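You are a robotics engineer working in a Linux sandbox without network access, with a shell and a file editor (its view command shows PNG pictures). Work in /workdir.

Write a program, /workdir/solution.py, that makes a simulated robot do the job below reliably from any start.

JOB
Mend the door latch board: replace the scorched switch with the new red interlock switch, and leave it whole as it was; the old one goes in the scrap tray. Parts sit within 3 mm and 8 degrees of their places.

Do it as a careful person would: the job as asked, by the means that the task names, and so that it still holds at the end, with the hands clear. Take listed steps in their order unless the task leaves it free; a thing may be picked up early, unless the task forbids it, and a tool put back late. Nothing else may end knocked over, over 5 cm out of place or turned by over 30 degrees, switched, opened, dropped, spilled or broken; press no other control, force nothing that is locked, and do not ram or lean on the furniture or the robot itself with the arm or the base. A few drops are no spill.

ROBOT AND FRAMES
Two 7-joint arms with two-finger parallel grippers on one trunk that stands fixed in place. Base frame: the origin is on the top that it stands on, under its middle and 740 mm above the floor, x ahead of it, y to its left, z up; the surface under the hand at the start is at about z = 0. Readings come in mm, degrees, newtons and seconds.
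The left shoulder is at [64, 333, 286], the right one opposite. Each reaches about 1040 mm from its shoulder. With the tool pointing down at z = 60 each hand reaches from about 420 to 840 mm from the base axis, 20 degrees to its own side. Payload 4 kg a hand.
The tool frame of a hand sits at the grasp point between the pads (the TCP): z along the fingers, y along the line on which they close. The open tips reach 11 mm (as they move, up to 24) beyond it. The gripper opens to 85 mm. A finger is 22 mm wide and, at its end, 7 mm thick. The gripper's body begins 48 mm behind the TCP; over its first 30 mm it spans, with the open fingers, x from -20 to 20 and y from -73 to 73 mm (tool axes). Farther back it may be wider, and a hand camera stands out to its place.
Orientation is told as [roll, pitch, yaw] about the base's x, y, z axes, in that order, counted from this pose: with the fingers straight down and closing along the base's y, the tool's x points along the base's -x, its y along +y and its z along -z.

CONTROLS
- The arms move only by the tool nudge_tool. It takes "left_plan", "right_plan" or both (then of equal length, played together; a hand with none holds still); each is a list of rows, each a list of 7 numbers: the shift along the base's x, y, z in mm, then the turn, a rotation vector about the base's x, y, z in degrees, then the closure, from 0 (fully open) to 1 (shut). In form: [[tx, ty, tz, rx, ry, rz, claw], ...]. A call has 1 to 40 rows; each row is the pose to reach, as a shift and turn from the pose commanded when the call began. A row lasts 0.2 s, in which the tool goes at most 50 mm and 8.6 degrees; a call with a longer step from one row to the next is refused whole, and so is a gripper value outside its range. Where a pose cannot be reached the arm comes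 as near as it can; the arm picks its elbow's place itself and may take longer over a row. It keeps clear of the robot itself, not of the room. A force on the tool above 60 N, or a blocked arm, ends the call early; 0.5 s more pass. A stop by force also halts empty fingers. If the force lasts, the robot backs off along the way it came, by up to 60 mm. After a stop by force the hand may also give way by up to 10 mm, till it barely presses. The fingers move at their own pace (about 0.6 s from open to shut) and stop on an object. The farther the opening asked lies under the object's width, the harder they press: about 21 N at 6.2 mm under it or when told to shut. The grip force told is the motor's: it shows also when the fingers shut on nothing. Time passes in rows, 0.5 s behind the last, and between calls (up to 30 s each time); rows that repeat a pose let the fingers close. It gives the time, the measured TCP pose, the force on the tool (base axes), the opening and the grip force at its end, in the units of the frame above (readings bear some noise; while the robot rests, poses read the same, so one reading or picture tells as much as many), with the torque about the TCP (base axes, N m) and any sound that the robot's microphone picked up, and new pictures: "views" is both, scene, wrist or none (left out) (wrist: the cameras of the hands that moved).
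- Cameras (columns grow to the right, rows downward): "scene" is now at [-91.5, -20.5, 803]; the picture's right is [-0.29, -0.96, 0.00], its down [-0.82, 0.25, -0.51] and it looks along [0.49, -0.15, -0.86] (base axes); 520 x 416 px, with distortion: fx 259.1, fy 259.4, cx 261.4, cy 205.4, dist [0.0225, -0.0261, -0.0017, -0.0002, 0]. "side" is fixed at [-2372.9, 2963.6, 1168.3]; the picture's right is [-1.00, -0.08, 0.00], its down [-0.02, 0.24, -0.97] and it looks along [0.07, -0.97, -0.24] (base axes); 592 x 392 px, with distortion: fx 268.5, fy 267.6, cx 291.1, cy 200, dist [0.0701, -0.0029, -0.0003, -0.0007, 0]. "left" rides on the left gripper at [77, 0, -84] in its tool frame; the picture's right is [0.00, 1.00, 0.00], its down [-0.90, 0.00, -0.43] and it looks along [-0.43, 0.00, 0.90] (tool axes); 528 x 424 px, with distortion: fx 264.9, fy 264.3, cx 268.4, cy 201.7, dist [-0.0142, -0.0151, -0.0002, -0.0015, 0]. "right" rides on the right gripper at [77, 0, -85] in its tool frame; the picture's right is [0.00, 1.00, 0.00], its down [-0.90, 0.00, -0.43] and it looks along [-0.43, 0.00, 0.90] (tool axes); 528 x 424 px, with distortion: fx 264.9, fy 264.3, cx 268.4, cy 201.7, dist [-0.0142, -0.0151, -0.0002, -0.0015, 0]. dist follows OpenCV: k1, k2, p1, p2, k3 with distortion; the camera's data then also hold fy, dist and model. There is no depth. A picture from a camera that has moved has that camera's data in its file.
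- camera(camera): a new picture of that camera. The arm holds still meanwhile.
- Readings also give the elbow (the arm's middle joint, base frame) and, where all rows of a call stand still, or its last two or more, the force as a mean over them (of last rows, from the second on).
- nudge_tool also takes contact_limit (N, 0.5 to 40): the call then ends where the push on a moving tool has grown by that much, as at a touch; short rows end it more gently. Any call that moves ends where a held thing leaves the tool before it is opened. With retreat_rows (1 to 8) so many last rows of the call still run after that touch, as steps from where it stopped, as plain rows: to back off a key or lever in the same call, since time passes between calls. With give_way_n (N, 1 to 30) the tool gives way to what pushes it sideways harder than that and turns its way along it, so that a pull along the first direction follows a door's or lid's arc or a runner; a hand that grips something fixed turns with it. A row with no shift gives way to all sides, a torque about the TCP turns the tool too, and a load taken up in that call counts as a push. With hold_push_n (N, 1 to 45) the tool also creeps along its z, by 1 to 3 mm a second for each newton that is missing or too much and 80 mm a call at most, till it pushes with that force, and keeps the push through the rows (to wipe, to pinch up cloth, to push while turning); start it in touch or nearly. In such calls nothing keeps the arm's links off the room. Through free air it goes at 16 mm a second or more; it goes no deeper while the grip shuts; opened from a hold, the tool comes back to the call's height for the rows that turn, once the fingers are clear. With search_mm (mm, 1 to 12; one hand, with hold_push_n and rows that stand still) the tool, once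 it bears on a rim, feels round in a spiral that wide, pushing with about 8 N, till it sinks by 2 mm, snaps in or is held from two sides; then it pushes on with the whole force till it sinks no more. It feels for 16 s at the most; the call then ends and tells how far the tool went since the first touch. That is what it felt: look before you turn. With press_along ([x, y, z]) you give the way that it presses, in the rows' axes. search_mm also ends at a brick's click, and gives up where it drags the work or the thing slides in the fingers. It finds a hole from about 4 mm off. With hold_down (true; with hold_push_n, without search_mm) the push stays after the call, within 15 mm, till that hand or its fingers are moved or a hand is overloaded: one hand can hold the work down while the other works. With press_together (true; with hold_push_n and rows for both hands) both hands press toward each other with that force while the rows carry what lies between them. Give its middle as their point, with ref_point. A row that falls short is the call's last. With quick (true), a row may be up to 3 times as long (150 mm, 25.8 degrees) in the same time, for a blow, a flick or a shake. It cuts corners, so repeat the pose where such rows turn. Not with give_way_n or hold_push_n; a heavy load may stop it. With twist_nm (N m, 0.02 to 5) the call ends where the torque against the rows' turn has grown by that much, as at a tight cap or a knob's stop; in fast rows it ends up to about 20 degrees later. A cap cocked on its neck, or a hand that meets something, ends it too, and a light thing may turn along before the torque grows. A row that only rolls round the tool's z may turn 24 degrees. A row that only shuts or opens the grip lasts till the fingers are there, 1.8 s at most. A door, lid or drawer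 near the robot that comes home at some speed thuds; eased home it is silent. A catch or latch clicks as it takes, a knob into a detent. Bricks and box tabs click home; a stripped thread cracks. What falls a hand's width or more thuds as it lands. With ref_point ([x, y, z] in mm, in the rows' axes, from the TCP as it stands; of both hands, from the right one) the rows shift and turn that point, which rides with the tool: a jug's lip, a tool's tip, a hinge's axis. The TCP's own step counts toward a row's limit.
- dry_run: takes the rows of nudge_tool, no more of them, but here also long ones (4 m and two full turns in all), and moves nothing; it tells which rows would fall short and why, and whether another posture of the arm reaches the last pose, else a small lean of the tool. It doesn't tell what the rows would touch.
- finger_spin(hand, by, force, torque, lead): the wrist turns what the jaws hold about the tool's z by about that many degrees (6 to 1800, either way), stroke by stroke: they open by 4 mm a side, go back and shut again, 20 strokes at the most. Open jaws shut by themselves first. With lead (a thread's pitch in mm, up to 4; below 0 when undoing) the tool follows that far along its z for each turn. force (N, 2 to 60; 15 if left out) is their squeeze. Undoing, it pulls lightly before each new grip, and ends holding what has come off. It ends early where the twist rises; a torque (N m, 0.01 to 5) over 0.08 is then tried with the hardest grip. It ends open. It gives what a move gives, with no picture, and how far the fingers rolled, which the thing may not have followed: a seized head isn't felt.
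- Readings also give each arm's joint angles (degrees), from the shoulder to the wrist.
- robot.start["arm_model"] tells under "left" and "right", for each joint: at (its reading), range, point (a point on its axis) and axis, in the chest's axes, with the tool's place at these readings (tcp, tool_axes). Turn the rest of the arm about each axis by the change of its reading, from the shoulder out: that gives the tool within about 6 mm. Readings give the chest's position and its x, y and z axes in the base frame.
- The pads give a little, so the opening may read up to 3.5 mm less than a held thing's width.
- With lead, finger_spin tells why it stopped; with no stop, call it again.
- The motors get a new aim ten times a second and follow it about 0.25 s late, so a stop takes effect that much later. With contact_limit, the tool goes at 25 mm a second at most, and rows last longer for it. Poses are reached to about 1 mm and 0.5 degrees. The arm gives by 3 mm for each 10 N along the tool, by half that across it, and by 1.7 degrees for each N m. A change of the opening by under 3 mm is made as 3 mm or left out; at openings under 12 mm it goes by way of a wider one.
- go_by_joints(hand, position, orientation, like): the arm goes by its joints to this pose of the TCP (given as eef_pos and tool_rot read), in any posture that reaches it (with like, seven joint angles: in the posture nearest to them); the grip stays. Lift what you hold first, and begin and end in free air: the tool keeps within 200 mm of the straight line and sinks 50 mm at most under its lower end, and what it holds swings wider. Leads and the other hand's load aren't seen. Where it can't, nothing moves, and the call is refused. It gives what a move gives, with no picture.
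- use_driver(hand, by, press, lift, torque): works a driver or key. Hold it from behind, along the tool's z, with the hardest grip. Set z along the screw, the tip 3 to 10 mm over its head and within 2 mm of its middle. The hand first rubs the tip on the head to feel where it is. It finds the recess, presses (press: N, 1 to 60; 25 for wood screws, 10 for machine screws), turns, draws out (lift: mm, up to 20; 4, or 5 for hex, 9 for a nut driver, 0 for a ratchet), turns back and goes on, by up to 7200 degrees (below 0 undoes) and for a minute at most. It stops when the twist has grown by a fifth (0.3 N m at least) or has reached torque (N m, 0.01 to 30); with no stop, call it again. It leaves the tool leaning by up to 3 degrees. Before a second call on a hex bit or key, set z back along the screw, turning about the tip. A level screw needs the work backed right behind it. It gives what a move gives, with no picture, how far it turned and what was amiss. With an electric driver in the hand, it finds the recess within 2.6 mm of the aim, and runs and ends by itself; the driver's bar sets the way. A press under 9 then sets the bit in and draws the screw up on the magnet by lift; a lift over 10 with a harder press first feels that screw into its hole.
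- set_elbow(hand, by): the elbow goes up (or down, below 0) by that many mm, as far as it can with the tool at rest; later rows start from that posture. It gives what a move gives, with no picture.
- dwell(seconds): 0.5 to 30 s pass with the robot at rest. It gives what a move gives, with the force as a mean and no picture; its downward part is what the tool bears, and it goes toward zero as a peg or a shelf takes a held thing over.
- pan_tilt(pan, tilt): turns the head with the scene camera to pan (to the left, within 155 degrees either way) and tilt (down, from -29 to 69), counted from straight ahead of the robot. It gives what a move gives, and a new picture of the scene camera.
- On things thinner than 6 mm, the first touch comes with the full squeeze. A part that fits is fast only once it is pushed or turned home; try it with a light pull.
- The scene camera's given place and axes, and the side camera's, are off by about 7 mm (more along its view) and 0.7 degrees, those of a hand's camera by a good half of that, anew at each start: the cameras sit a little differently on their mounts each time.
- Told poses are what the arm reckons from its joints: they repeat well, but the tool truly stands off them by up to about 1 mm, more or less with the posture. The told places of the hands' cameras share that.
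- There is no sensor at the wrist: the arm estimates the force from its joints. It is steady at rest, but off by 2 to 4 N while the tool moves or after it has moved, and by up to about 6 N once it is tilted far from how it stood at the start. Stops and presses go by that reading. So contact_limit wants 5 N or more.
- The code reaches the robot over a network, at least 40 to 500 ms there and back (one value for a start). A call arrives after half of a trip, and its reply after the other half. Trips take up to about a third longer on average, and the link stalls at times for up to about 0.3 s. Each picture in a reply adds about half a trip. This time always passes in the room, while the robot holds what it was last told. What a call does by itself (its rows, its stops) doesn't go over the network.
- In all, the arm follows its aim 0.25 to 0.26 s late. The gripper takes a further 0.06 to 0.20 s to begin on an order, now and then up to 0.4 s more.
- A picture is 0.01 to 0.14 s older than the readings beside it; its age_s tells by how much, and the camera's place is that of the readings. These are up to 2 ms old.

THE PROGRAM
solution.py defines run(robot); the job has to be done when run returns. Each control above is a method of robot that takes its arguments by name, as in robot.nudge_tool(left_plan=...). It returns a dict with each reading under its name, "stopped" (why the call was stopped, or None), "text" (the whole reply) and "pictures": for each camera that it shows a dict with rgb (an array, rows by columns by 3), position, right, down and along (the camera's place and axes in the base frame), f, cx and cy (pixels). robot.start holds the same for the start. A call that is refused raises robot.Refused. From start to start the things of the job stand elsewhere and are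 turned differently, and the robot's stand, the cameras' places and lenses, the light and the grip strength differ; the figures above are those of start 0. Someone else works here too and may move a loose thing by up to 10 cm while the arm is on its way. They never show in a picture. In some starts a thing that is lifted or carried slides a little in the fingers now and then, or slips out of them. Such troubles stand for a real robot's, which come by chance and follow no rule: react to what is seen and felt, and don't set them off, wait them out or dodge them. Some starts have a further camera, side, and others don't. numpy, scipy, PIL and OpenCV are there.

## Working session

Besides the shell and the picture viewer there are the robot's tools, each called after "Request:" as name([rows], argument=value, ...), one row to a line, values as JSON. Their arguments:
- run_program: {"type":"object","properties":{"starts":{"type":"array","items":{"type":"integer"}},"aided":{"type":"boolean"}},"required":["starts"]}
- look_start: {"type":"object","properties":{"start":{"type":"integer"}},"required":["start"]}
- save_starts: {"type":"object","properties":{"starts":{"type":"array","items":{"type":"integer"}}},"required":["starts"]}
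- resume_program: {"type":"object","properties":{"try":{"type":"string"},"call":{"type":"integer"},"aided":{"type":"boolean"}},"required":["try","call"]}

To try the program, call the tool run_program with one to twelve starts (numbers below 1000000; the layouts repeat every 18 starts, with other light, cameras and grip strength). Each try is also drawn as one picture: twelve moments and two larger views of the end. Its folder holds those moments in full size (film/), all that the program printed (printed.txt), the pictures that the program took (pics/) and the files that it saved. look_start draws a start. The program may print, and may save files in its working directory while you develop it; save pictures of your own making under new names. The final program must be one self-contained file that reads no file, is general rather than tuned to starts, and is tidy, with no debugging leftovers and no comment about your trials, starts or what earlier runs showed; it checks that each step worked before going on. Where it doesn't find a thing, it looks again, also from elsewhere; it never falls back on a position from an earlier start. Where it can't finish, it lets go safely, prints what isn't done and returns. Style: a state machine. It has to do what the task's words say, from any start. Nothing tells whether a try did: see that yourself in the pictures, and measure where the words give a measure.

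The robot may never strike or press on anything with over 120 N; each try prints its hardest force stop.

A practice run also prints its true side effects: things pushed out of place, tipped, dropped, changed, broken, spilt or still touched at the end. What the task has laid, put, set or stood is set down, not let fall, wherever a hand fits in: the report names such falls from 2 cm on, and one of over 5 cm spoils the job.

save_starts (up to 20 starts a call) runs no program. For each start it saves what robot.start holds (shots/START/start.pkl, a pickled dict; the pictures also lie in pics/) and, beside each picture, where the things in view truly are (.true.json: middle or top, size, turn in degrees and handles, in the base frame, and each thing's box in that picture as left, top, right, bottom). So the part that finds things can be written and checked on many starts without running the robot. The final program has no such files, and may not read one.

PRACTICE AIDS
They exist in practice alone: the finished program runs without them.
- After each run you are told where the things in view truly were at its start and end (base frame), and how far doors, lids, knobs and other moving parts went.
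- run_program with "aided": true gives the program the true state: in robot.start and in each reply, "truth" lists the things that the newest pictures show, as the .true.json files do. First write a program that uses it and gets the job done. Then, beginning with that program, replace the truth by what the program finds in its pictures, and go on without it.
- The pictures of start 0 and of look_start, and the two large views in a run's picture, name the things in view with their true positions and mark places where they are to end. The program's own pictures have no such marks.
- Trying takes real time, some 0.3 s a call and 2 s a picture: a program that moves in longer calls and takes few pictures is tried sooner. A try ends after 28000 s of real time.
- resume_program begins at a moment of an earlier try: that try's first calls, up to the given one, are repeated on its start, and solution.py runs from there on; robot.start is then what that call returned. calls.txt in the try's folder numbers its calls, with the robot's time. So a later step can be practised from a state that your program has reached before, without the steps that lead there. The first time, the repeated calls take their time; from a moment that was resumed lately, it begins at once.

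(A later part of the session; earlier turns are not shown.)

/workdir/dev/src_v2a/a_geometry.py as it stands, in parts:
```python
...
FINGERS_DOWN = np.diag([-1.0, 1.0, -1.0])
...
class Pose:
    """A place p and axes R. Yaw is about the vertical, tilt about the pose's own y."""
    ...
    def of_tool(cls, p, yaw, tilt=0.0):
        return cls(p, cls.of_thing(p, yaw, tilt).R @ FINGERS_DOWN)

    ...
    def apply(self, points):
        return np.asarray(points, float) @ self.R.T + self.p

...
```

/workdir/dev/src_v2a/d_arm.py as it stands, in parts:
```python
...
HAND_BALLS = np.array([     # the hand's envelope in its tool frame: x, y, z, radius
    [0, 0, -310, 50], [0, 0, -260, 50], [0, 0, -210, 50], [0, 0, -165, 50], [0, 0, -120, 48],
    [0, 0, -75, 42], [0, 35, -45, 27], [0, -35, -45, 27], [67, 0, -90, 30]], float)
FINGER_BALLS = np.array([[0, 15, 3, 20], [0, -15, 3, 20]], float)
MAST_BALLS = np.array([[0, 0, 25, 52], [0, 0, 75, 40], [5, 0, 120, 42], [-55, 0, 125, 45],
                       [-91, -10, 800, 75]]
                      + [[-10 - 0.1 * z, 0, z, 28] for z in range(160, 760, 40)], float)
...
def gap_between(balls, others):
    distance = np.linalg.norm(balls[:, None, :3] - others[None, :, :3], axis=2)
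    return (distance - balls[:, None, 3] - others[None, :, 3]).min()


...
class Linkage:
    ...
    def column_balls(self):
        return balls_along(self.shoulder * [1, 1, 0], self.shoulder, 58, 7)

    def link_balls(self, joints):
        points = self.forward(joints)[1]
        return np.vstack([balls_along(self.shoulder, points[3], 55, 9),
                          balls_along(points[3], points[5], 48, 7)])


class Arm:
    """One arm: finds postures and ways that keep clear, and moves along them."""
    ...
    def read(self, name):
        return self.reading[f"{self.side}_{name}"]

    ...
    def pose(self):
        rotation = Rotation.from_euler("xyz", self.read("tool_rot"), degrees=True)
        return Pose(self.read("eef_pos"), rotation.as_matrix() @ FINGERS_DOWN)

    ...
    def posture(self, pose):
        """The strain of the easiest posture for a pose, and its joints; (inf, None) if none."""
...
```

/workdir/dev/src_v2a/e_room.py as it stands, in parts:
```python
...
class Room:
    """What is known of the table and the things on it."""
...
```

Request:
run_program(starts=[7,9,10,11,12,14], aided=true)

```text
start 7: the program ran to its end; ended at 731 s after 327 calls; force stops 0; side effects: none; picture: runs/030_start7/film.png
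truly, at the start (base frame, mm): latch board middle [365.0, -272.0, 24.0], turned -56.0 degrees; grey monitor switch middle [347.0, -237.0, 24.0], turned -56.0 degrees; red interlock switch middle [180.0, -230.0, 5.0], turned -8.0 degrees; blue sensing switch middle [392.0, -303.0, 24.0], turned -56.0 degrees; keeper bar middle [365.0, -272.0, 34.0], turned -56.0 degrees; retainer cap middle [327.0, -216.0, 47.0], turned -56.0 degrees; retainer cap middle [404.0, -328.0, 47.0], turned -56.0 degrees; scorched switch middle [369.0, -270.0, 24.0], turned -56.0 degrees; scrap top [511.0, -387.0, 4.0], turned -45.0 degrees; leaflet middle [481.0, -50.0, 133.0], turned -57.0 degrees; scrap tray middle [511.0, -387.0, 12.0], turned -45.0 degrees
truly, at the end (base frame, mm): latch board middle [365.0, -272.0, 24.0], turned -56.0 degrees; grey monitor switch middle [347.0, -237.0, 24.0], turned -56.0 degrees; red interlock switch middle [390.0, -324.0, 30.0], turned -28.0 degrees; blue sensing switch middle [392.0, -303.0, 24.0], turned -55.0 degrees; keeper bar middle [285.0, -73.0, 5.0], turned -60.0 degrees; retainer cap middle [126.0, -214.0, 8.0], turned -123.0 degrees; retainer cap middle [260.0, -264.0, 8.0], turned -30.0 degrees; scorched switch middle [518.0, -386.0, 9.0], turned -45.0 degrees; scrap top [511.0, -387.0, 4.0], turned -45.0 degrees; scrap tray middle [511.0, -387.0, 12.0], turned -45.0 degrees; leaflet middle [481.0, -50.0, 133.0], turned -57.0 degrees
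REMOVE_CAP: the retainer cap slipped out of the fingers
SET_RIGHT: dragged
SET_RIGHT: the fingers met something above the retainer cap
SET_RIGHT: the fingers met something above the retainer cap
SET_RIGHT: the retainer cap had to be moved first
REMOVE_CAP: the retainer cap slipped out of the fingers
FIT_SWITCH: the red interlock switch slipped out of the fingers
SET_RIGHT: dragged
SET_RIGHT: no hand can reach the red interlock switch
SET_RIGHT: no hand can reach the red interlock switch
SET_RIGHT: no hand can reach the red interlock switch
SET_RIGHT: no hand can reach the red interlock switch
SET_RIGHT: no hand can reach the red interlock switch
SET_RIGHT: no hand can reach the red interlock switch
SET_RIGHT: no hand can reach the red interlock switch
SET_RIGHT: no hand can reach the red interlock switch
Not done: the retainer cap is not on the board; the retainer cap is not on the board; the keeper bar is not on the board; the red interlock switch is not on the board

start 9: the program ran to its end; ended at 377 s after 227 calls; force stops 0; side effects: none; picture: runs/030_start9/film.png
truly, at the start (base frame, mm): latch board middle [232.0, 191.0, 24.0], turned -52.0 degrees; grey monitor switch middle [212.0, 224.0, 24.0], turned -52.0 degrees; red interlock switch middle [65.0, 176.0, 5.0], turned -77.0 degrees; blue sensing switch middle [260.0, 160.0, 24.0], turned -52.0 degrees; keeper bar middle [232.0, 190.0, 34.0], turned -52.0 degrees; retainer cap middle [190.0, 244.0, 47.0], turned -52.0 degrees; retainer cap middle [273.0, 137.0, 47.0], turned -52.0 degrees; scorched switch middle [236.0, 192.0, 24.0], turned -52.0 degrees; scrap top [187.0, -35.0, 4.0], turned -90.0 degrees; leaflet middle [491.0, 239.0, 133.0], turned -94.0 degrees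; scrap tray middle [187.0, -35.0, 12.0], turned -90.0 degrees
truly, at the end (base frame, mm): latch board middle [232.0, 190.0, 24.0], turned -53.0 degrees; grey monitor switch middle [212.0, 224.0, 24.0], turned -53.0 degrees; red interlock switch middle [188.0, 333.0, 5.0], turned -18.0 degrees; blue sensing switch middle [260.0, 160.0, 24.0], turned -53.0 degrees; keeper bar middle [292.0, 311.0, 5.0], turned -60.0 degrees; retainer cap middle [124.0, 160.0, 8.0], turned -61.0 degrees; scorched switch middle [185.0, -30.0, 9.0], turned 61.0 degrees; scrap top [187.0, -35.0, 4.0], turned -90.0 degrees; leaflet middle [491.0, 239.0, 133.0], turned -94.0 degrees; scrap tray middle [187.0, -35.0, 12.0], turned -90.0 degrees
SCRAP_OLD: the scorched switch slipped out of the fingers
SCRAP_OLD: dragged
SCRAP_OLD: the scorched switch is not where it was
FIT_SWITCH: the red interlock switch slipped out of the fingers
SET_RIGHT: dragged
FIT_SWITCH: the right arm cannot go to [187. 335. 100.]
FIT_SWITCH: the right arm cannot go to [187. 335. 100.]
FIT_SWITCH: the right arm cannot go to [187. 335. 100.]
FIT_SWITCH: the right arm cannot go to [187. 335. 100.]
FIT_SWITCH: the right arm cannot go to [187. 335. 100.]
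FIT_SWITCH: the right arm cannot go to [187. 335. 100.]
FIT_SWITCH: the right arm cannot go to [187. 335. 100.]
FIT_SWITCH: the right arm cannot go to [186. 330. 100.]
Not done: the retainer cap is not on the board; the retainer cap is not on the board; the keeper bar is not on the board; the red interlock switch is not on the board

start 10: the program ran to its end; ended at 352 s after 214 calls; force stops 0; side effects: none; picture: runs/030_start10/film.png
truly, at the start (base frame, mm): latch board middle [176.0, 13.0, 24.0], turned -56.0 degrees; red interlock switch middle [286.0, 343.0, 5.0], turned 18.0 degrees; keeper bar middle [176.0, 13.0, 34.0], turned -56.0 degrees; retainer cap middle [138.0, 69.0, 47.0], turned -56.0 degrees; retainer cap middle [214.0, -43.0, 47.0], turned -56.0 degrees; scrap top [287.0, -185.0, 4.0], turned -90.0 degrees; leaflet middle [497.0, 194.0, 133.0], turned -105.0 degrees; scrap tray middle [287.0, -185.0, 12.0], turned -90.0 degrees
truly, at the end (base frame, mm): latch board middle [176.0, 13.0, 24.0], turned -56.0 degrees; grey monitor switch middle [158.0, 48.0, 24.0], turned -56.0 degrees; red interlock switch middle [180.0, 14.0, 24.0], turned -55.0 degrees; blue sensing switch middle [202.0, -19.0, 24.0], turned -56.0 degrees; keeper bar middle [176.0, 13.0, 34.0], turned -56.0 degrees; retainer cap middle [138.0, 69.0, 47.0], turned -126.0 degrees; retainer cap middle [214.0, -43.0, 47.0], turned -53.0 degrees; scorched switch middle [292.0, -183.0, 9.0], turned -60.0 degrees; scrap top [287.0, -185.0, 4.0], turned -90.0 degrees; scrap tray middle [287.0, -185.0, 12.0], turned -90.0 degrees; leaflet middle [497.0, 194.0, 133.0], turned -105.0 degrees
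REMOVE_CAP: the retainer cap slipped out of the fingers
SET_RIGHT: no hand can reach the retainer cap
The latch board is mended.

start 11: the program ran to its end; ended at 764 s after 386 calls; force stops 0; side effects: none; picture: runs/030_start11/film.png
truly, at the start (base frame, mm): latch board middle [280.0, 114.0, 24.0], turned -93.0 degrees; grey monitor switch middle [286.0, 152.0, 24.0], turned -93.0 degrees; red interlock switch middle [176.0, -156.0, 5.0], turned 117.0 degrees; blue sensing switch middle [283.0, 72.0, 24.0], turned -93.0 degrees; keeper bar middle [280.0, 114.0, 34.0], turned -93.0 degrees; retainer cap middle [284.0, 181.0, 47.0], turned -93.0 degrees; retainer cap middle [277.0, 46.0, 47.0], turned -93.0 degrees; scorched switch middle [285.0, 112.0, 24.0], turned -93.0 degrees; scrap top [287.0, -235.0, 4.0], turned -90.0 degrees; leaflet middle [571.0, -21.0, 133.0], turned -93.0 degrees; scrap tray middle [287.0, -235.0, 12.0], turned -90.0 degrees
truly, at the end (base frame, mm): latch board middle [280.0, 114.0, 24.0], turned -93.0 degrees; grey monitor switch middle [287.0, 152.0, 24.0], turned -93.0 degrees; red interlock switch middle [284.0, 112.0, 24.0], turned -93.0 degrees; blue sensing switch middle [283.0, 72.0, 24.0], turned -93.0 degrees; keeper bar middle [280.0, 114.0, 34.0], turned -93.0 degrees; retainer cap middle [284.0, 181.0, 47.0], turned -150.0 degrees; retainer cap middle [277.0, 46.0, 47.0], turned -82.0 degrees; scorched switch middle [293.0, -236.0, 9.0], turned -90.0 degrees; scrap top [287.0, -235.0, 4.0], turned -90.0 degrees; leaflet middle [571.0, -21.0, 133.0], turned -93.0 degrees; scrap tray middle [287.0, -235.0, 12.0], turned -90.0 degrees
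REMOVE_CAP: the retainer cap slipped out of the fingers
SET_RIGHT: dragged
FIT_SWITCH: the red interlock switch slipped out of the fingers
SET_RIGHT: dragged
FIT_CAP: dragged
The latch board is mended.

start 12: the program ran to its end; ended at 688 s after 326 calls; force stops 0; side effects: none; picture: runs/030_start12/film.png
truly, at the start (base frame, mm): latch board middle [185.0, 98.0, 24.0], turned -131.0 degrees; red interlock switch middle [230.0, -58.0, 5.0], turned -152.0 degrees; leaflet middle [497.0, 130.0, 133.0], turned -87.0 degrees; scrap tray middle [237.0, -185.0, 12.0], turned -90.0 degrees
truly, at the end (base frame, mm): latch board middle [185.0, 98.0, 24.0], turned -131.0 degrees; grey monitor switch middle [214.0, 124.0, 24.0], turned -131.0 degrees; red interlock switch middle [187.0, 95.0, 24.0], turned -131.0 degrees; blue sensing switch middle [161.0, 64.0, 24.0], turned -131.0 degrees; keeper bar middle [185.0, 99.0, 34.0], turned -131.0 degrees; retainer cap middle [230.0, 149.0, 47.0], turned -105.0 degrees; retainer cap middle [140.0, 47.0, 47.0], turned -132.0 degrees; scorched switch middle [242.0, -188.0, 13.0], turned -29.0 degrees; scrap top [237.0, -185.0, 4.0], turned -90.0 degrees; leaflet middle [497.0, 130.0, 133.0], turned -87.0 degrees; scrap tray middle [237.0, -185.0, 12.0], turned -90.0 degrees
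SCRAP_OLD: the scorched switch slipped out of the fingers
SCRAP_OLD: dragged
SCRAP_OLD: the scorched switch slipped out of the fingers
SCRAP_OLD: dragged
FIT_SWITCH: the hand is not over the red interlock switch
FIT_CAP: dragged
The latch board is mended.

start 14: the program ran to its end; ended at 569 s after 298 calls; force stops 0; side effects: none; picture: runs/030_start14/film.png
truly, at the start (base frame, mm): latch board middle [246.0, -21.0, 24.0], turned -92.0 degrees; grey monitor switch middle [251.0, 18.0, 24.0], turned -92.0 degrees; blue sensing switch middle [249.0, -62.0, 24.0], turned -92.0 degrees; scorched switch middle [250.0, -22.0, 24.0], turned -92.0 degrees; scrap top [287.0, -235.0, 4.0], turned -90.0 degrees; leaflet middle [470.0, 78.0, 133.0], turned -80.0 degrees; scrap tray middle [287.0, -235.0, 12.0], turned -90.0 degrees
truly, at the end (base frame, mm): latch board middle [246.0, -21.0, 24.0], turned -92.0 degrees; grey monitor switch middle [252.0, 18.0, 24.0], turned -92.0 degrees; red interlock switch middle [250.0, -22.0, 24.0], turned -92.0 degrees; blue sensing switch middle [249.0, -62.0, 24.0], turned -92.0 degrees; keeper bar middle [246.0, -21.0, 34.0], turned -92.0 degrees; retainer cap middle [248.0, 47.0, 47.0], turned 163.0 degrees; retainer cap middle [244.0, -89.0, 47.0], turned -92.0 degrees; scorched switch middle [292.0, -241.0, 9.0], turned -119.0 degrees; scrap top [287.0, -235.0, 4.0], turned -90.0 degrees; leaflet middle [470.0, 78.0, 133.0], turned -80.0 degrees; scrap tray middle [287.0, -235.0, 12.0], turned -90.0 degrees
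SCRAP_OLD: the scorched switch slipped out of the fingers
SCRAP_OLD: dragged
FIT_CAP: the retainer cap slipped out of the fingers
SET_RIGHT: dragged
The latch board is mended.
```

```bash
cd /workdir && for s in 7 9 10 12; do echo "--- $s"; grep -n "DROP\|EXAM\|!!\|DRAG" runs/030_start$s/log.txt | cut -c1-170 | uniq -f1 | head -32; done; grep -n REFUSED runs/030_start9/log.txt | head -5 | cut -c1-400
```

```text
--- 7
56:   DROP retainer cap [ 331.7 -283.2   85.8] y-13.2 t-0.2
59:!! the retainer cap slipped out of the fingers
77:    EXAM v015 retainer cap c=[ 330.  -292.2   27.2] up=[-0.01 -0.08  1.  ] LOOSE sup=0.76 truth c=[330.0, -292.0, 27.0] tilt=0 err=0.2
79:   DRAG retainer cap [ 330.01 -292.16   27.18]
92:   DRAGGED [ 316.8 -289.4  100.4] y169.4 t12.2
93:!! dragged
110:    EXAM v022 retainer cap c=[ 301.1 -310.4    7.5] up=[ 0.  0. -1.] LOOSE sup=0.84 truth c=[301.0, -310.0, 8.0] tilt=180 err=0.6
144:    EXAM v030 retainer cap c=[ 223.9 -333.     8.9] up=[ 0. -1. -0.] LOOSE sup=0.74 truth c=[224.0, -333.0, 9.0] tilt=90 err=0.1
155:!! the fingers met something above the retainer cap
175:    EXAM v037 retainer cap c=[ 223.8 -333.     8.9] up=[-0. -1.  0.] LOOSE sup=0.73 truth c=[224.0, -333.0, 9.0] tilt=90 err=0.2
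186:!! the fingers met something above the retainer cap
205:    EXAM v044 retainer cap c=[ 224.  -332.8    8.9] up=[-0. -1.  0.] LOOSE sup=0.76 truth c=[224.0, -333.0, 9.0] tilt=90 err=0.2
216:!! the retainer cap had to be moved first
233:    EXAM v050 retainer cap c=[ 249.5 -318.6    8.9] up=[-0. -1. -0.] LOOSE sup=0.80 truth c=[249.0, -319.0, 9.0] tilt=90 err=0.7
269:    EXAM v058 retainer cap c=[ 125.6 -214.     7.5] up=[-0.  0.  1.] LOOSE sup=0.85 truth c=[126.0, -214.0, 8.0] tilt=0 err=0.6
284:   DROP retainer cap [ 317.3 -223.8   85.4] y99.7 t0.1
287:!! the retainer cap slipped out of the fingers
307:    EXAM v065 retainer cap c=[ 259.9 -263.8    7.5] up=[-0.  0.  1.] LOOSE sup=0.81 truth c=[260.0, -264.0, 8.0] tilt=0 err=0.6
387:   DROP red interlock switch [ 380.9 -311.3   86. ] y48.4 t0.0
390:!! the red interlock switch slipped out of the fingers
414:    EXAM v084 red interlock switch c=[ 375.  -317.    32.8] up=[0.1  0.57 0.82] LOOSE sup=0.68 truth c=[378.0, -316.0, 35.0] tilt=37 err=3.9
416:   DRAG red interlock switch [ 374.97 -317.02   32.76]
426:   DRAGGED [ 374.8 -312.9  100.3] y89.6 t0.2
427:!! dragged
445:    EXAM v090 red interlock switch c=[ 387.2 -326.2   30. ] up=[-0.41  0.22  0.88] LOOSE sup=0.70 truth c=[390.0, -324.0, 30.0] tilt=30 err=3.6
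447:!! no hand can reach the red interlock switch
--- 9
118:   DROP scorched switch [241.3 262.8  84.1] y-127.4 t0.1
121:!! the scorched switch slipped out of the fingers
139:    EXAM v027 scorched switch c=[251.3 264.9  14.5] up=[ 0.19  0.47 -0.86] LOOSE sup=0.66 truth c=[255.0, 264.0, 12.0] tilt=31 err=4.5
141:   DRAG scorched switch [251.33 264.95  14.5 ]
152:   DRAGGED [255.  270.3 100.1] y134.0 t0.0
153:!! dragged
170:    EXAM v033 scorched switch c=[264.3 252.1  14. ] up=[0.05 0.49 0.87] LOOSE sup=0.62 truth c=[267.0, 253.0, 11.0] tilt=29 err=4.2
180:!! the scorched switch is not where it was
198:    EXAM v040 scorched switch c=[264.4 252.   13.9] up=[0.05 0.49 0.87] LOOSE sup=0.59 truth c=[267.0, 253.0, 11.0] tilt=29 err=4.0
231:    EXAM v048 scorched switch c=[188.2 -32.5   9.2] up=[0. 0. 1.] TRAY sup=0.66 truth c=[185.0, -30.0, 9.0] tilt=0 err=4.1
248:   DROP red interlock switch [215.9 281.5  85.2] y175.6 t0.0
251:!! the red interlock switch slipped out of the fingers
269:    EXAM v055 red interlock switch c=[199.2 327.3  11.2] up=[-0.99 -0.1  -0.03] LOOSE sup=0.67 truth c=[200.0, 330.0, 8.0] tilt=90 err=4.2
271:   DRAG red interlock switch [199.21 327.34  11.19]
281:   DRAGGED [196.5 324.8 100.2] y-163.1 t-0.1
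282:!! dragged
299:    EXAM v061 red interlock switch c=[185.7 330.    5.2] up=[-0.  0.  1.] LOOSE sup=0.77 truth c=[188.0, 333.0, 5.0] tilt=0 err=3.8
303:!! the right arm cannot go to [187. 335. 100.]
338:!! the right arm cannot go to [186. 330. 100.]
--- 10
57:   DROP retainer cap [204.7  13.1  84.1] y142.3 t0.1
60:!! the retainer cap slipped out of the fingers
80:    EXAM v015 retainer cap c=[204.5  12.5  28.2] up=[ 0.07 -0.06  1.  ] LOOSE sup=0.55 truth c=[205.0, 13.0, 27.0] tilt=0 err=1.4
82:   DRAG retainer cap [204.47  12.51  28.2 ]
83:!! no hand can reach the retainer cap
122:    EXAM v025 retainer cap c=[110.9 -70.3   7.5] up=[0. 0. 1.] LOOSE sup=0.81 truth c=[112.0, -70.0, 8.0] tilt=0 err=1.2
--- 12
56:   DROP retainer cap [135.8  48.4  84.5] y-33.1 t0.0
121:   DROP scorched switch [142.   27.6  84.7] y-51.2 t-0.2
124:!! the scorched switch slipped out of the fingers
142:    EXAM v027 scorched switch c=[124.7   7.9   8. ] up=[1. 0. 0.] LOOSE sup=0.72 truth c=[129.0, 5.0, 9.0] tilt=90 err=5.3
144:   DRAG scorched switch [124.72   7.89   7.99]
154:   DRAGGED [154.8  -9.   99.5] y151.3 t0.1
155:!! dragged
172:    EXAM v033 scorched switch c=[121.9   9.    8. ] up=[ 1.  0. -0.] LOOSE sup=0.74 truth c=[127.0, 7.0, 9.0] tilt=90 err=5.6
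205:   DROP scorched switch [100.8  64.7  85. ] y153.4 t0.2
208:!! the scorched switch slipped out of the fingers
226:    EXAM v044 scorched switch c=[106.8  62.   28. ] up=[-1.   -0.03 -0.01] LOOSE sup=0.73 truth c=[111.0, 59.0, 28.0] tilt=90 err=5.1
228:   DRAG scorched switch [106.82  61.97  28.03]
238:   DRAGGED [110.6  55.1 100.7] y123.1 t-12.0
239:!! dragged
266:    EXAM v052 scorched switch c=[86.7 79.8 16.1] up=[-0.74  0.66  0.08] LOOSE sup=0.65 truth c=[90.0, 78.0, 19.0] tilt=96 err=4.7
300:    EXAM v060 scorched switch c=[ 238.2 -184.4   12. ] up=[1. 0. 0.] TRAY sup=0.77 truth c=[242.0, -188.0, 13.0] tilt=90 err=5.3
309:!! the hand is not over the red interlock switch
368:   DRAG retainer cap [267.02 210.38   7.5 ]
378:   DRAGGED [271.2 215.7  99.7] y-135.1 t-0.1
379:!! dragged
396:    EXAM v078 retainer cap c=[284.8 230.3   7.5] up=[0. 0. 1.] LOOSE sup=0.82 truth c=[286.0, 229.0, 8.0] tilt=0 err=1.8
302:  #212 go_by_joints REFUSED it found no way there; nothing moved
307:  #214 go_by_joints REFUSED it found no way there; nothing moved
312:  #216 go_by_joints REFUSED it found no way there; nothing moved
317:  #218 go_by_joints REFUSED it found no way there; nothing moved
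322:  #220 go_by_joints REFUSED it found no way there; nothing moved
```

```bash
cd /workdir && sed -n '145,155p;176,186p' runs/030_start7/log.txt | cut -c1-220; echo; sed -n '300,303p;336,338p' runs/030_start9/log.txt | cut -c1-220; echo;  for s in 7 9 11 12 14; do grep -B3 "DRAGGED" runs/030_start$s/log.txt | grep "contact_limit" | cut -c1-150; done
```

```text
== set_right t=202.3 cpu=24
  #100 nudge l n=20 d=[-14.  -39.3  12.8]  -> [ 226.5 -318.7   94.3] [-0.1 -6.9 89.9] F=[-1.5  1.9  0.2] o=85.3 el=436  
  #101 nudge l n=8 d=[ -6.3 -15.9   5.3]  -> [ 220.6 -334.7   99.7] [ -0.1 -10.   30.1] F=[ 1.   0.9 -0.3] o=85.3 el=446  
  #102 nudge l n=4 d=[0. 0. 0.]  -> [ 220.3 -335.   100.4] [-0.1 -9.9 30.5] F=[-0.7  0.3  0.2] o=28.1 el=446  
  look v031 left [ 220.3 -335.   100.4] y30.5 t-9.9
    fit CAP [ 231.   -329.1     8.92] y-91.2 t0.6 d=[0.6  0.12 0.  ] dy=0.43 sup=0.86
  #104 nudge l n=2 d=[  0.6  -0.1 -52.2]  -> [ 221.2 -335.7   48.2] [  0.1 -10.   31.1] F=[-0.5 -0.5 -0.5] o=28.1 el=425  
  look v032 left [ 221.2 -335.7   48.2] y31.1 t-10.0
    fit CAP [ 230.87 -329.61    8.92] y-93.8 t0.6 d=[-0.13 -0.51  0.  ] dy=-2.58 sup=0.80
  #106 nudge l n=7 d=[ -0.5   0.1 -20.1] {'contact_limit': 7.0} -> [ 221.  -335.2   43.1] [  0.1 -10.   30.6] F=[ 0.  -0.4 -0.3] o=28.1 el=424  
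!! the fingers met something above the retainer cap
== set_right t=268.9 cpu=48
  #122 nudge l n=20 d=[-15.4 -39.8  12.8]  -> [ 226.7 -318.7   94.2] [-0.3 -7.2 90.1] F=[-0.2  0.1 -0.5] o=85.3 el=433  
  #123 nudge l n=8 d=[ -6.8 -16.    5.3]  -> [ 219.9 -335.6  101.2] [-0.2 -9.7 30.7] F=[-1.1  2.2  1. ] o=85.3 el=446  
  #124 nudge l n=4 d=[0. 0. 0.]  -> [ 220.2 -335.4  100.2] [-0.2 -9.7 30.8] F=[-1.1  1.8  0.3] o=28.1 el=446  
  look v038 left [ 220.2 -335.4  100.2] y30.8 t-9.7
    fit CAP [ 231.17 -329.24    8.92] y-108.0 t74.9 d=[ 0.88 -0.12  0.  ] dy=-2.29 sup=0.83
  #126 nudge l n=2 d=[  0.7   0.5 -52.4]  -> [ 220.9 -334.7   65.9] [  0.  -10.2  29.4] F=[-0.9  0.5  0.6] o=28.1 el=435  
  look v039 left [ 220.9 -334.7   65.9] y29.4 t-10.2
    fit CAP [ 231.1  -329.57    8.92] y-105.6 t74.9 d=[-0.08 -0.33  0.  ] dy=2.40 sup=0.81
  #128 nudge l n=7 d=[  0.2  -0.8 -20. ] {'contact_limit': 7.0} -> [ 221.1 -334.9   64.9] [  0.  -10.2  29.4] F=[-0.8 -0.4  1.1] o=28.1 el=435  
!! the fingers met something above the retainer cap

== fit_switch t=365.5 cpu=30
  #211 nudge r n=2 d=[-16.4 -31.2  17.8]  -> [190.4 341.2  97.2] [   0.1    0.1 -108.5] F=[-1.4 -0.2  0. ] o=85.2 el=473  
  #212 go_by_joints REFUSED it found no way there; nothing moved
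!! the right arm cannot go to [187. 335. 100.]
  #225 nudge r n=2 d=[-1.5 -4.9  0. ]  -> [189.5 340.1  97. ] [  -0.3    0.9 -108.6] F=[-0.4 -0.9  1.4] o=85.2 el=480  
  #226 go_by_joints REFUSED it found no way there; nothing moved
!! the right arm cannot go to [186. 330. 100.]

  #56 nudge l n=17 d=[ -0.   0. -50.] {'contact_limit': 7.0} -> [ 349.3 -295.4   49.2] [ -0.2  12.1 169.3] F=[-0.4 -0.5  0.4] o=0.0 el=473  
  #57 nudge l n=17 d=[-32.4   6.1   0. ] {'contact_limit': 7.0} -> [ 316.7 -289.7   49.9] [ -0.1  12.2 169.3] F=[-0.8 -0.7 -0.3] o=0.0 el=488  
  #310 nudge r n=15 d=[  0.1   0.  -43.4] {'contact_limit': 7.0} -> [ 375.1 -280.6   55.6] [ 0.1  0.2 89.5] F=[ 0.7 -1.3  1. ] o=0.0 el=655  
  #311 nudge r n=17 d=[ -0.3 -33.    0. ] {'contact_limit': 7.0} -> [ 375.1 -312.8   56.1] [ 0.1  0.1 89.5] F=[-0.1  0.3 -1.5] o=0.0 el=656  
  #105 nudge r n=21 d=[ -0.3   0.1 -61.9] {'contact_limit': 7.0} -> [232.8 294.1  37.5] [ -0.1   0.  134. ] F=[-1.1  0.2  1.4] o=0.0 el=475  
  #106 nudge r n=17 d=[ 22.9 -23.8   0. ] {'contact_limit': 7.0} -> [255.8 270.   37.6] [ -0.1   0.  134. ] F=[ 0.   0.4 -0.9] o=0.0 el=489  
  #196 nudge r n=22 d=[  0.    0.2 -64.9] {'contact_limit': 7.0} -> [227.6 334.3  34.2] [   0.    -0.2 -163. ] F=[-0.4  0.5 -0.2] o=0.0 el=441  
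  #197 nudge r n=17 d=[-31.5  -9.7   0. ] {'contact_limit': 7.0} -> [196.7 324.7  34.8] [   0.    -0.1 -163. ] F=[ 0.  -1.1  1.1] o=0.0 el=461  
  #75 nudge l n=18 d=[  0.1  -0.1 -51.4] {'contact_limit': 7.0} -> [329.5  72.   48. ] [   0.    -0.1 -118.4] F=[-0.7  0.   1.2] o=0.0 el=630  
  #76 nudge l n=17 d=[-15.6 -29.1   0. ] {'contact_limit': 7.0} -> [314.2  42.2  48.7] [   0.1   -0.1 -118.4] F=[ 0.3  1.9 -0.3] o=0.0 el=627  
  #183 nudge l n=21 d=[  0.2   0.  -62.1] {'contact_limit': 7.0} -> [342.8 205.5  37.8] [  0.   -0.2 136.4] F=[ 0.  -0.2  0.5] o=0.0 el=646  
  #184 nudge l n=17 d=[-23.9  22.7   0. ] {'contact_limit': 7.0} -> [318.4 228.6  37.4] [  0.   -0.2 136.4] F=[ 1.2 -0.2 -1. ] o=0.0 el=652  
  #322 nudge l n=24 d=[ -0.   -0.  -69.1] {'contact_limit': 7.0} -> [380.4 136.9  31. ] [ 0.  -0.2 90. ] F=[-0.2 -1.2  0.5] o=0.0 el=624  
  #323 nudge l n=17 d=[ 0. 33.  0.] {'contact_limit': 7.0} -> [380.9 169.4  31. ] [ 0.  -0.1 90. ] F=[-0.8 -0.6 -1.2] o=0.0 el=628  
  #106 nudge r n=23 d=[  0.   -0.1 -68.4] {'contact_limit': 7.0} -> [155.4  -8.6  32.3] [  0.    0.  151.3] F=[0.2 0.8 2.6] o=0.0 el=629  
  #107 nudge r n=17 d=[-29.   15.8   0. ] {'contact_limit': 7.0} -> [155.   -8.5  32.3] [  0.    0.2 151.2] F=[ 0.4 -0.1  0.7] o=0.0 el=629 stopped in
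  #165 nudge l n=17 d=[ -0.1   0.1 -49. ] {'contact_limit': 7.0} -> [128.6  27.6  50.4] [  0.  -12.1 123.1] F=[-1.5 -0.1  1.3] o=0.0 el=629  
  #166 nudge l n=17 d=[-18.1  27.6   0. ] {'contact_limit': 7.0} -> [111.3  55.1  51.1] [  0.  -12.  123.1] F=[-1.2  0.9  0.7] o=0.0 el=638  
  #263 nudge r n=23 d=[  0.1   0.  -68.9] {'contact_limit': 7.0} -> [247.9 192.1  31. ] [   0.1   -0.2 -135.2] F=[-0.4 -0.6  1.2] o=0.0 el=553  
  #264 nudge r n=17 d=[23.3 23.3  0. ] {'contact_limit': 7.0} -> [271.  215.3  30.6] [   0.1   -0.2 -135.2] F=[-0.3  0.2 -0.2] o=0.0 el=535  
  #103 nudge l n=17 d=[ -0.    0.1 -49.5] {'contact_limit': 7.0} -> [194.8   2.9  50.1] [  0.1  -0.3 164.5] F=[-0.8  0.6 -0.7] o=0.0 el=638  
  #104 nudge l n=17 d=[31.8 -8.8  0. ] {'contact_limit': 7.0} -> [219.9  -3.   49.6] [  0.1  -0.5 164.4] F=[-1.6  1.8  0. ] o=0.0 el=633 stopped in ro
  #206 nudge l n=16 d=[ -0.    0.2 -45. ] {'contact_limit': 7.0} -> [221.9 -42.   54.4] [ 0.   0.  71.9] F=[-1.2  0.5 -0.4] o=0.0 el=631  
  #207 nudge l n=17 d=[-10.4 -31.3   0. ] {'contact_limit': 7.0} -> [211.8 -73.2  54.6] [ 0.   0.  71.4] F=[-0.4  0.6 -0.4] o=0.0 el=623  
```

```bash
cd /workdir && cat > /tmp/g.py <<'E'
exec(open('dev/base.py').read())
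import re
class R:
    def __init__(s,n): s.start=pickle.load(open(f'shots/{n}/start.pkl','rb'))
def info(arm,pose):
    st,j=arm.posture(pose)
    if j is None: return None
    lb=arm.linkage.link_balls(j); fb=arm.fixed_balls; nm=len(MAST_BALLS)
    hb=np.vstack([HAND_BALLS,FINGER_BALLS]); hb=np.c_[pose.apply(hb[:,:3]),hb[:,3]]
    return dict(strain=round(st,1),j=j.round(),link_mast=gap_between(lb,fb[:nm]).round(),link_other=gap_between(lb,fb[nm:]).round(),hand_mast=gap_between(hb,fb[:nm]).round(),hand_other=gap_between(hb,fb[nm:]).round())
for n,side,p,y,t in ((7,'left',[221,-335,28],30.6,-10),(7,'left',[221,-335,100],30.6,-10),(7,'right',[221,-335,28],30.6,-10),(9,'right',[187,335,100],-108,0),(9,'right',[180,342,82],-108,0),(9,'right',[208,301,30],-68,0),(9,'left',[187,335,28],-108,0),(13,'right',[-107,72,100],-108,0)):
    arm=Arm(R(n),side,Room()); print(n,side,p,info(arm,Pose.of_tool(p,y,t)))
E
ls shots | tr '\n' ' '; python3 /tmp/g.py | sed 's/np.float64//g'; grep -h "cannot go\|finds no\|cannot reach" runs/01[9]*/log.txt runs/02*/log.txt runs/03*/log.txt | sort | uniq -c | sort -rn | head -30
```

```text
0 1 10 11 12 13 14 15 16 17 2 3 4 5 6 7 8 9 7 left [221, -335, 28] {'strain': (2.1), 'j': array([81., 72.,  0., 34., 10., 78., 67.]), 'link_mast': (82.0), 'link_other': (19.0), 'hand_mast': (290.0), 'hand_other': (14.0)}
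7 left [221, -335, 100] {'strain': (2.6), 'j': array([81., 68.,  0., 29.,  9., 86., 68.]), 'link_mast': (85.0), 'link_other': (48.0), 'hand_mast': (295.0), 'hand_other': (15.0)}
7 right [221, -335, 28] None
9 right [187, 335, 100] {'strain': (2.5), 'j': array([79., 62.,  0., 42.,  0., 76., -7.]), 'link_mast': (97.0), 'link_other': (61.0), 'hand_mast': (301.0), 'hand_other': (10.0)}
9 right [180, 342, 82] {'strain': (2.9), 'j': array([80., 64.,  0., 41.,  0., 75., -8.]), 'link_mast': (91.0), 'link_other': (46.0), 'hand_mast': (302.0), 'hand_other': (6.0)}
9 right [208, 301, 30] {'strain': 0.0, 'j': array([77., 62.,  0., 56.,  0., 62., 35.]), 'link_mast': (108.0), 'link_other': (54.0), 'hand_mast': (262.0), 'hand_other': (39.0)}
9 left [187, 335, 28] None
13 right [-107, 72, 100] None
      7 !! the right arm cannot go to [187. 335. 100.]
      1 !! the right hand finds no clear way
      1 !! the right arm cannot go to [190. 340.  82.]
      1 !! the right arm cannot go to [186. 330. 100.]
      1 !! the right arm cannot go to [183. 340.  82.]
      1 !! the right arm cannot go to [181. 343.  82.]
      1 !! the right arm cannot go to [180. 342.  82.]
      1 !! the right arm cannot go to [179. 339.  82.]
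      1 !! the right arm cannot go to [-151.   63.   82.]
      1 !! the right arm cannot go to [-149.   86.   82.]
      1 !! the right arm cannot go to [-134.  105.   82.]
      1 !! the right arm cannot go to [-107.   72.  100.]
      1 !! the left arm cannot go to [ 277. -190.  150.]
      1 !! the left arm cannot go to [ 212. -337.  150.]
```

```bash
cd /workdir && cat > /tmp/g2.py <<'E'
exec(open('dev/base.py').read())
import re
class R:
    def __init__(s,n): s.start=pickle.load(open(f'shots/{n}/start.pkl','rb'))
arms={s[0]:Arm(R(0),s,Room()) for s in ('left','right')}
nm=len(MAST_BALLS); out=[]
for f in sorted(glob.glob('runs/01[589]_*/log.txt')+glob.glob('runs/0[23]*/log.txt')):
    best={}
    for l in open(f):
        m=re.match(r'\s+#(\d+) (\w+) ([lr]) n=.*-> \[(.*?)\] \[(.*?)\]',l)
        if not m: continue
        p=np.array(m[4].split(),float); r=np.array(m[5].split(),float)
        if p[2]>350: continue
        pose=Pose(p,Rotation.from_euler('xyz',r,degrees=True).as_matrix()@FINGERS_DOWN); arm=arms[m[3]]
        hb=np.vstack([HAND_BALLS,FINGER_BALLS]); hb=np.c_[pose.apply(hb[:,:3]),hb[:,3]]
        for k,b in (('mast',MAST_BALLS),('othercol',arm.fixed_balls[nm:nm+7]),('otherarm',arm.fixed_balls[nm+7:]),('owncol',arm.linkage.column_balls())):
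            g=gap_between(hb,b)
            if g<best.get(k,(99,))[0]: best[k]=(round(g),m[1],m[3],p.round())
    for k,v in best.items():
        if v[0]<28: out.append((k,v[0],f.split('/')[1],*v[1:]))
for o in sorted(out,key=lambda o:o[:2]): print(*o)
E
python3 /tmp/g2.py | sed 's/np.float64//g'; grep -n "fit_switch" -A8 runs/01[4-9]_start13/log.txt | cut -c1-150 | head -14
```

```text
mast 6 020_start1 137 r [ 96.  22. 100.]
mast 6 021_start7 205 l [164. -69.  49.]
mast 8 030_start14 248 l [ 96. -59.  82.]
mast 9 019_start1 96 r [ 98.  24. 100.]
mast 10 015_start19 91 r [ 99.  25. 100.]
mast 10 024_start1 107 r [ 99.  24. 101.]
mast 10 030_start12 191 r [84. 81. 59.]
mast 14 018_start11 39 l [103. -63. 100.]
mast 14 029_start10 81 r [ 89. 102.  81.]
mast 15 029_start13 127 r [18. 90. 84.]
mast 17 019_start15 184 l [  27. -122.   82.]
mast 21 020_start3 105 l [ 155. -179.  100.]
mast 21 023_start2 136 r [ 67. 119.  83.]
mast 22 022_start2 95 r [-53. 132.  82.]
mast 26 024_start3 41 l [148. -28.  81.]
otherarm -5 023_start5 93 r [-39. 159.  73.]
otherarm 9 020_start3 121 l [  49. -214.  229.]
otherarm 14 020_start15 148 r [153. 276. 140.]
otherarm 17 029_start9 257 r [188. 290. 160.]
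otherarm 21 030_start7 106 l [ 221. -335.   43.]
otherarm 22 022_start15 76 l [  88. -168.   28.]
otherarm 23 030_start11 219 r [293. 237.  29.]
otherarm 25 022_start7 62 l [ 187. -357.   81.]
otherarm 26 022_start0 91 l [ 188. -357.   84.]
otherarm 26 024_start3 99 l [ 184. -295.  100.]
otherarm 26 030_start9 225 r [190. 340.  97.]
otherarm 27 021_start7 62 l [ 188. -358.   84.]
othercol -8 023_start5 93 r [-39. 159.  73.]
othercol 1 020_start15 148 r [153. 276. 140.]
othercol 6 024_start2 261 r [165. 214.  82.]
othercol 8 020_start3 121 l [  49. -214.  229.]
othercol 9 029_start9 257 r [188. 290. 160.]
othercol 10 021_start7 143 l [ 105. -174.   82.]
othercol 11 024_start3 100 l [ 185. -294.   99.]
othercol 12 029_start10 331 r [169. 209.  81.]
othercol 12 030_start7 126 l [ 221. -335.   66.]
othercol 13 030_start9 225 r [190. 340.  97.]
othercol 14 022_start0 91 l [ 188. -357.   84.]
othercol 14 022_start15 89 l [ 212. -337.  100.]
othercol 14 022_start7 62 l [ 187. -357.   81.]
othercol 14 023_start2 108 r [189. 294.  82.]
othercol 16 029_start11 370 r [192. 293.  82.]
othercol 17 015_start21 86 l [ 191. -301.   44.]
othercol 19 019_start21 89 l [ 194. -304.   47.]
othercol 20 021_start15 94 l [  84. -154.  100.]
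othercol 20 021_start3 457 l [ 194. -304.  101.]
othercol 20 029_start7 395 l [ 193. -357.   82.]
othercol 20 030_start11 219 r [293. 237.  29.]
othercol 21 019_start7 209 l [ 177. -237.  100.]
othercol 21 022_start2 99 r [  6. 186.  83.]
othercol 24 029_start13 14 r [ 18. 198. 130.]
othercol 25 015_start25 105 l [ 179. -228.   45.]
othercol 26 015_start27 87 r [ 66. 185.  99.]
120:== fit_switch t=162.2 cpu=15
121-  #85 nudge r n=9 d=[-54.1 318.2  -0. ]  -> [188.8 355.4  99.8] [   0.6   -0.3 -120.2] F=[-0.3 -2.1 -0.5] o=28.3  
122-  look v025 right [188.8 355.4  99.8] y-120.2 t-0.3
123-    fit ['SWITCH'] [184.39 347.58   0.  ] y-26.4 t-0.0 d=[-2.4  -3.11  0.  ] dy=3.59 sup=0.83
124-  #87 nudge r n=2 d=[ -2.5  -3.1 -55.7]  -> [186.5 352.7  44.1] [   0.     0.  -116.5] F=[ 1.3 -2.  -0.4] o=28.3  
125-  look v026 right [186.5 352.7  44.1] y-116.5 t0.0
126-    fit ['SWITCH'] [184.24 346.83   0.  ] y-26.5 t-0.0 d=[-0.15 -0.75  0.  ] dy=-0.11 sup=0.82
127-  #89 nudge r n=6 d=[ -0.1  -0.9 -18. ] {'contact_limit': 7.0} -> [186.8 350.9  25.2] [   0.     0.  -116.5] F=[-0.3 -1.6 -0.7] o=28.3  
128-  #90 nudge r n=4 d=[0. 0. 0.]  -> [186.6 350.9  26.3] [   0.     0.  -116.5] F=[-0.3 -2.3 -1. ] o=16.1  
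```

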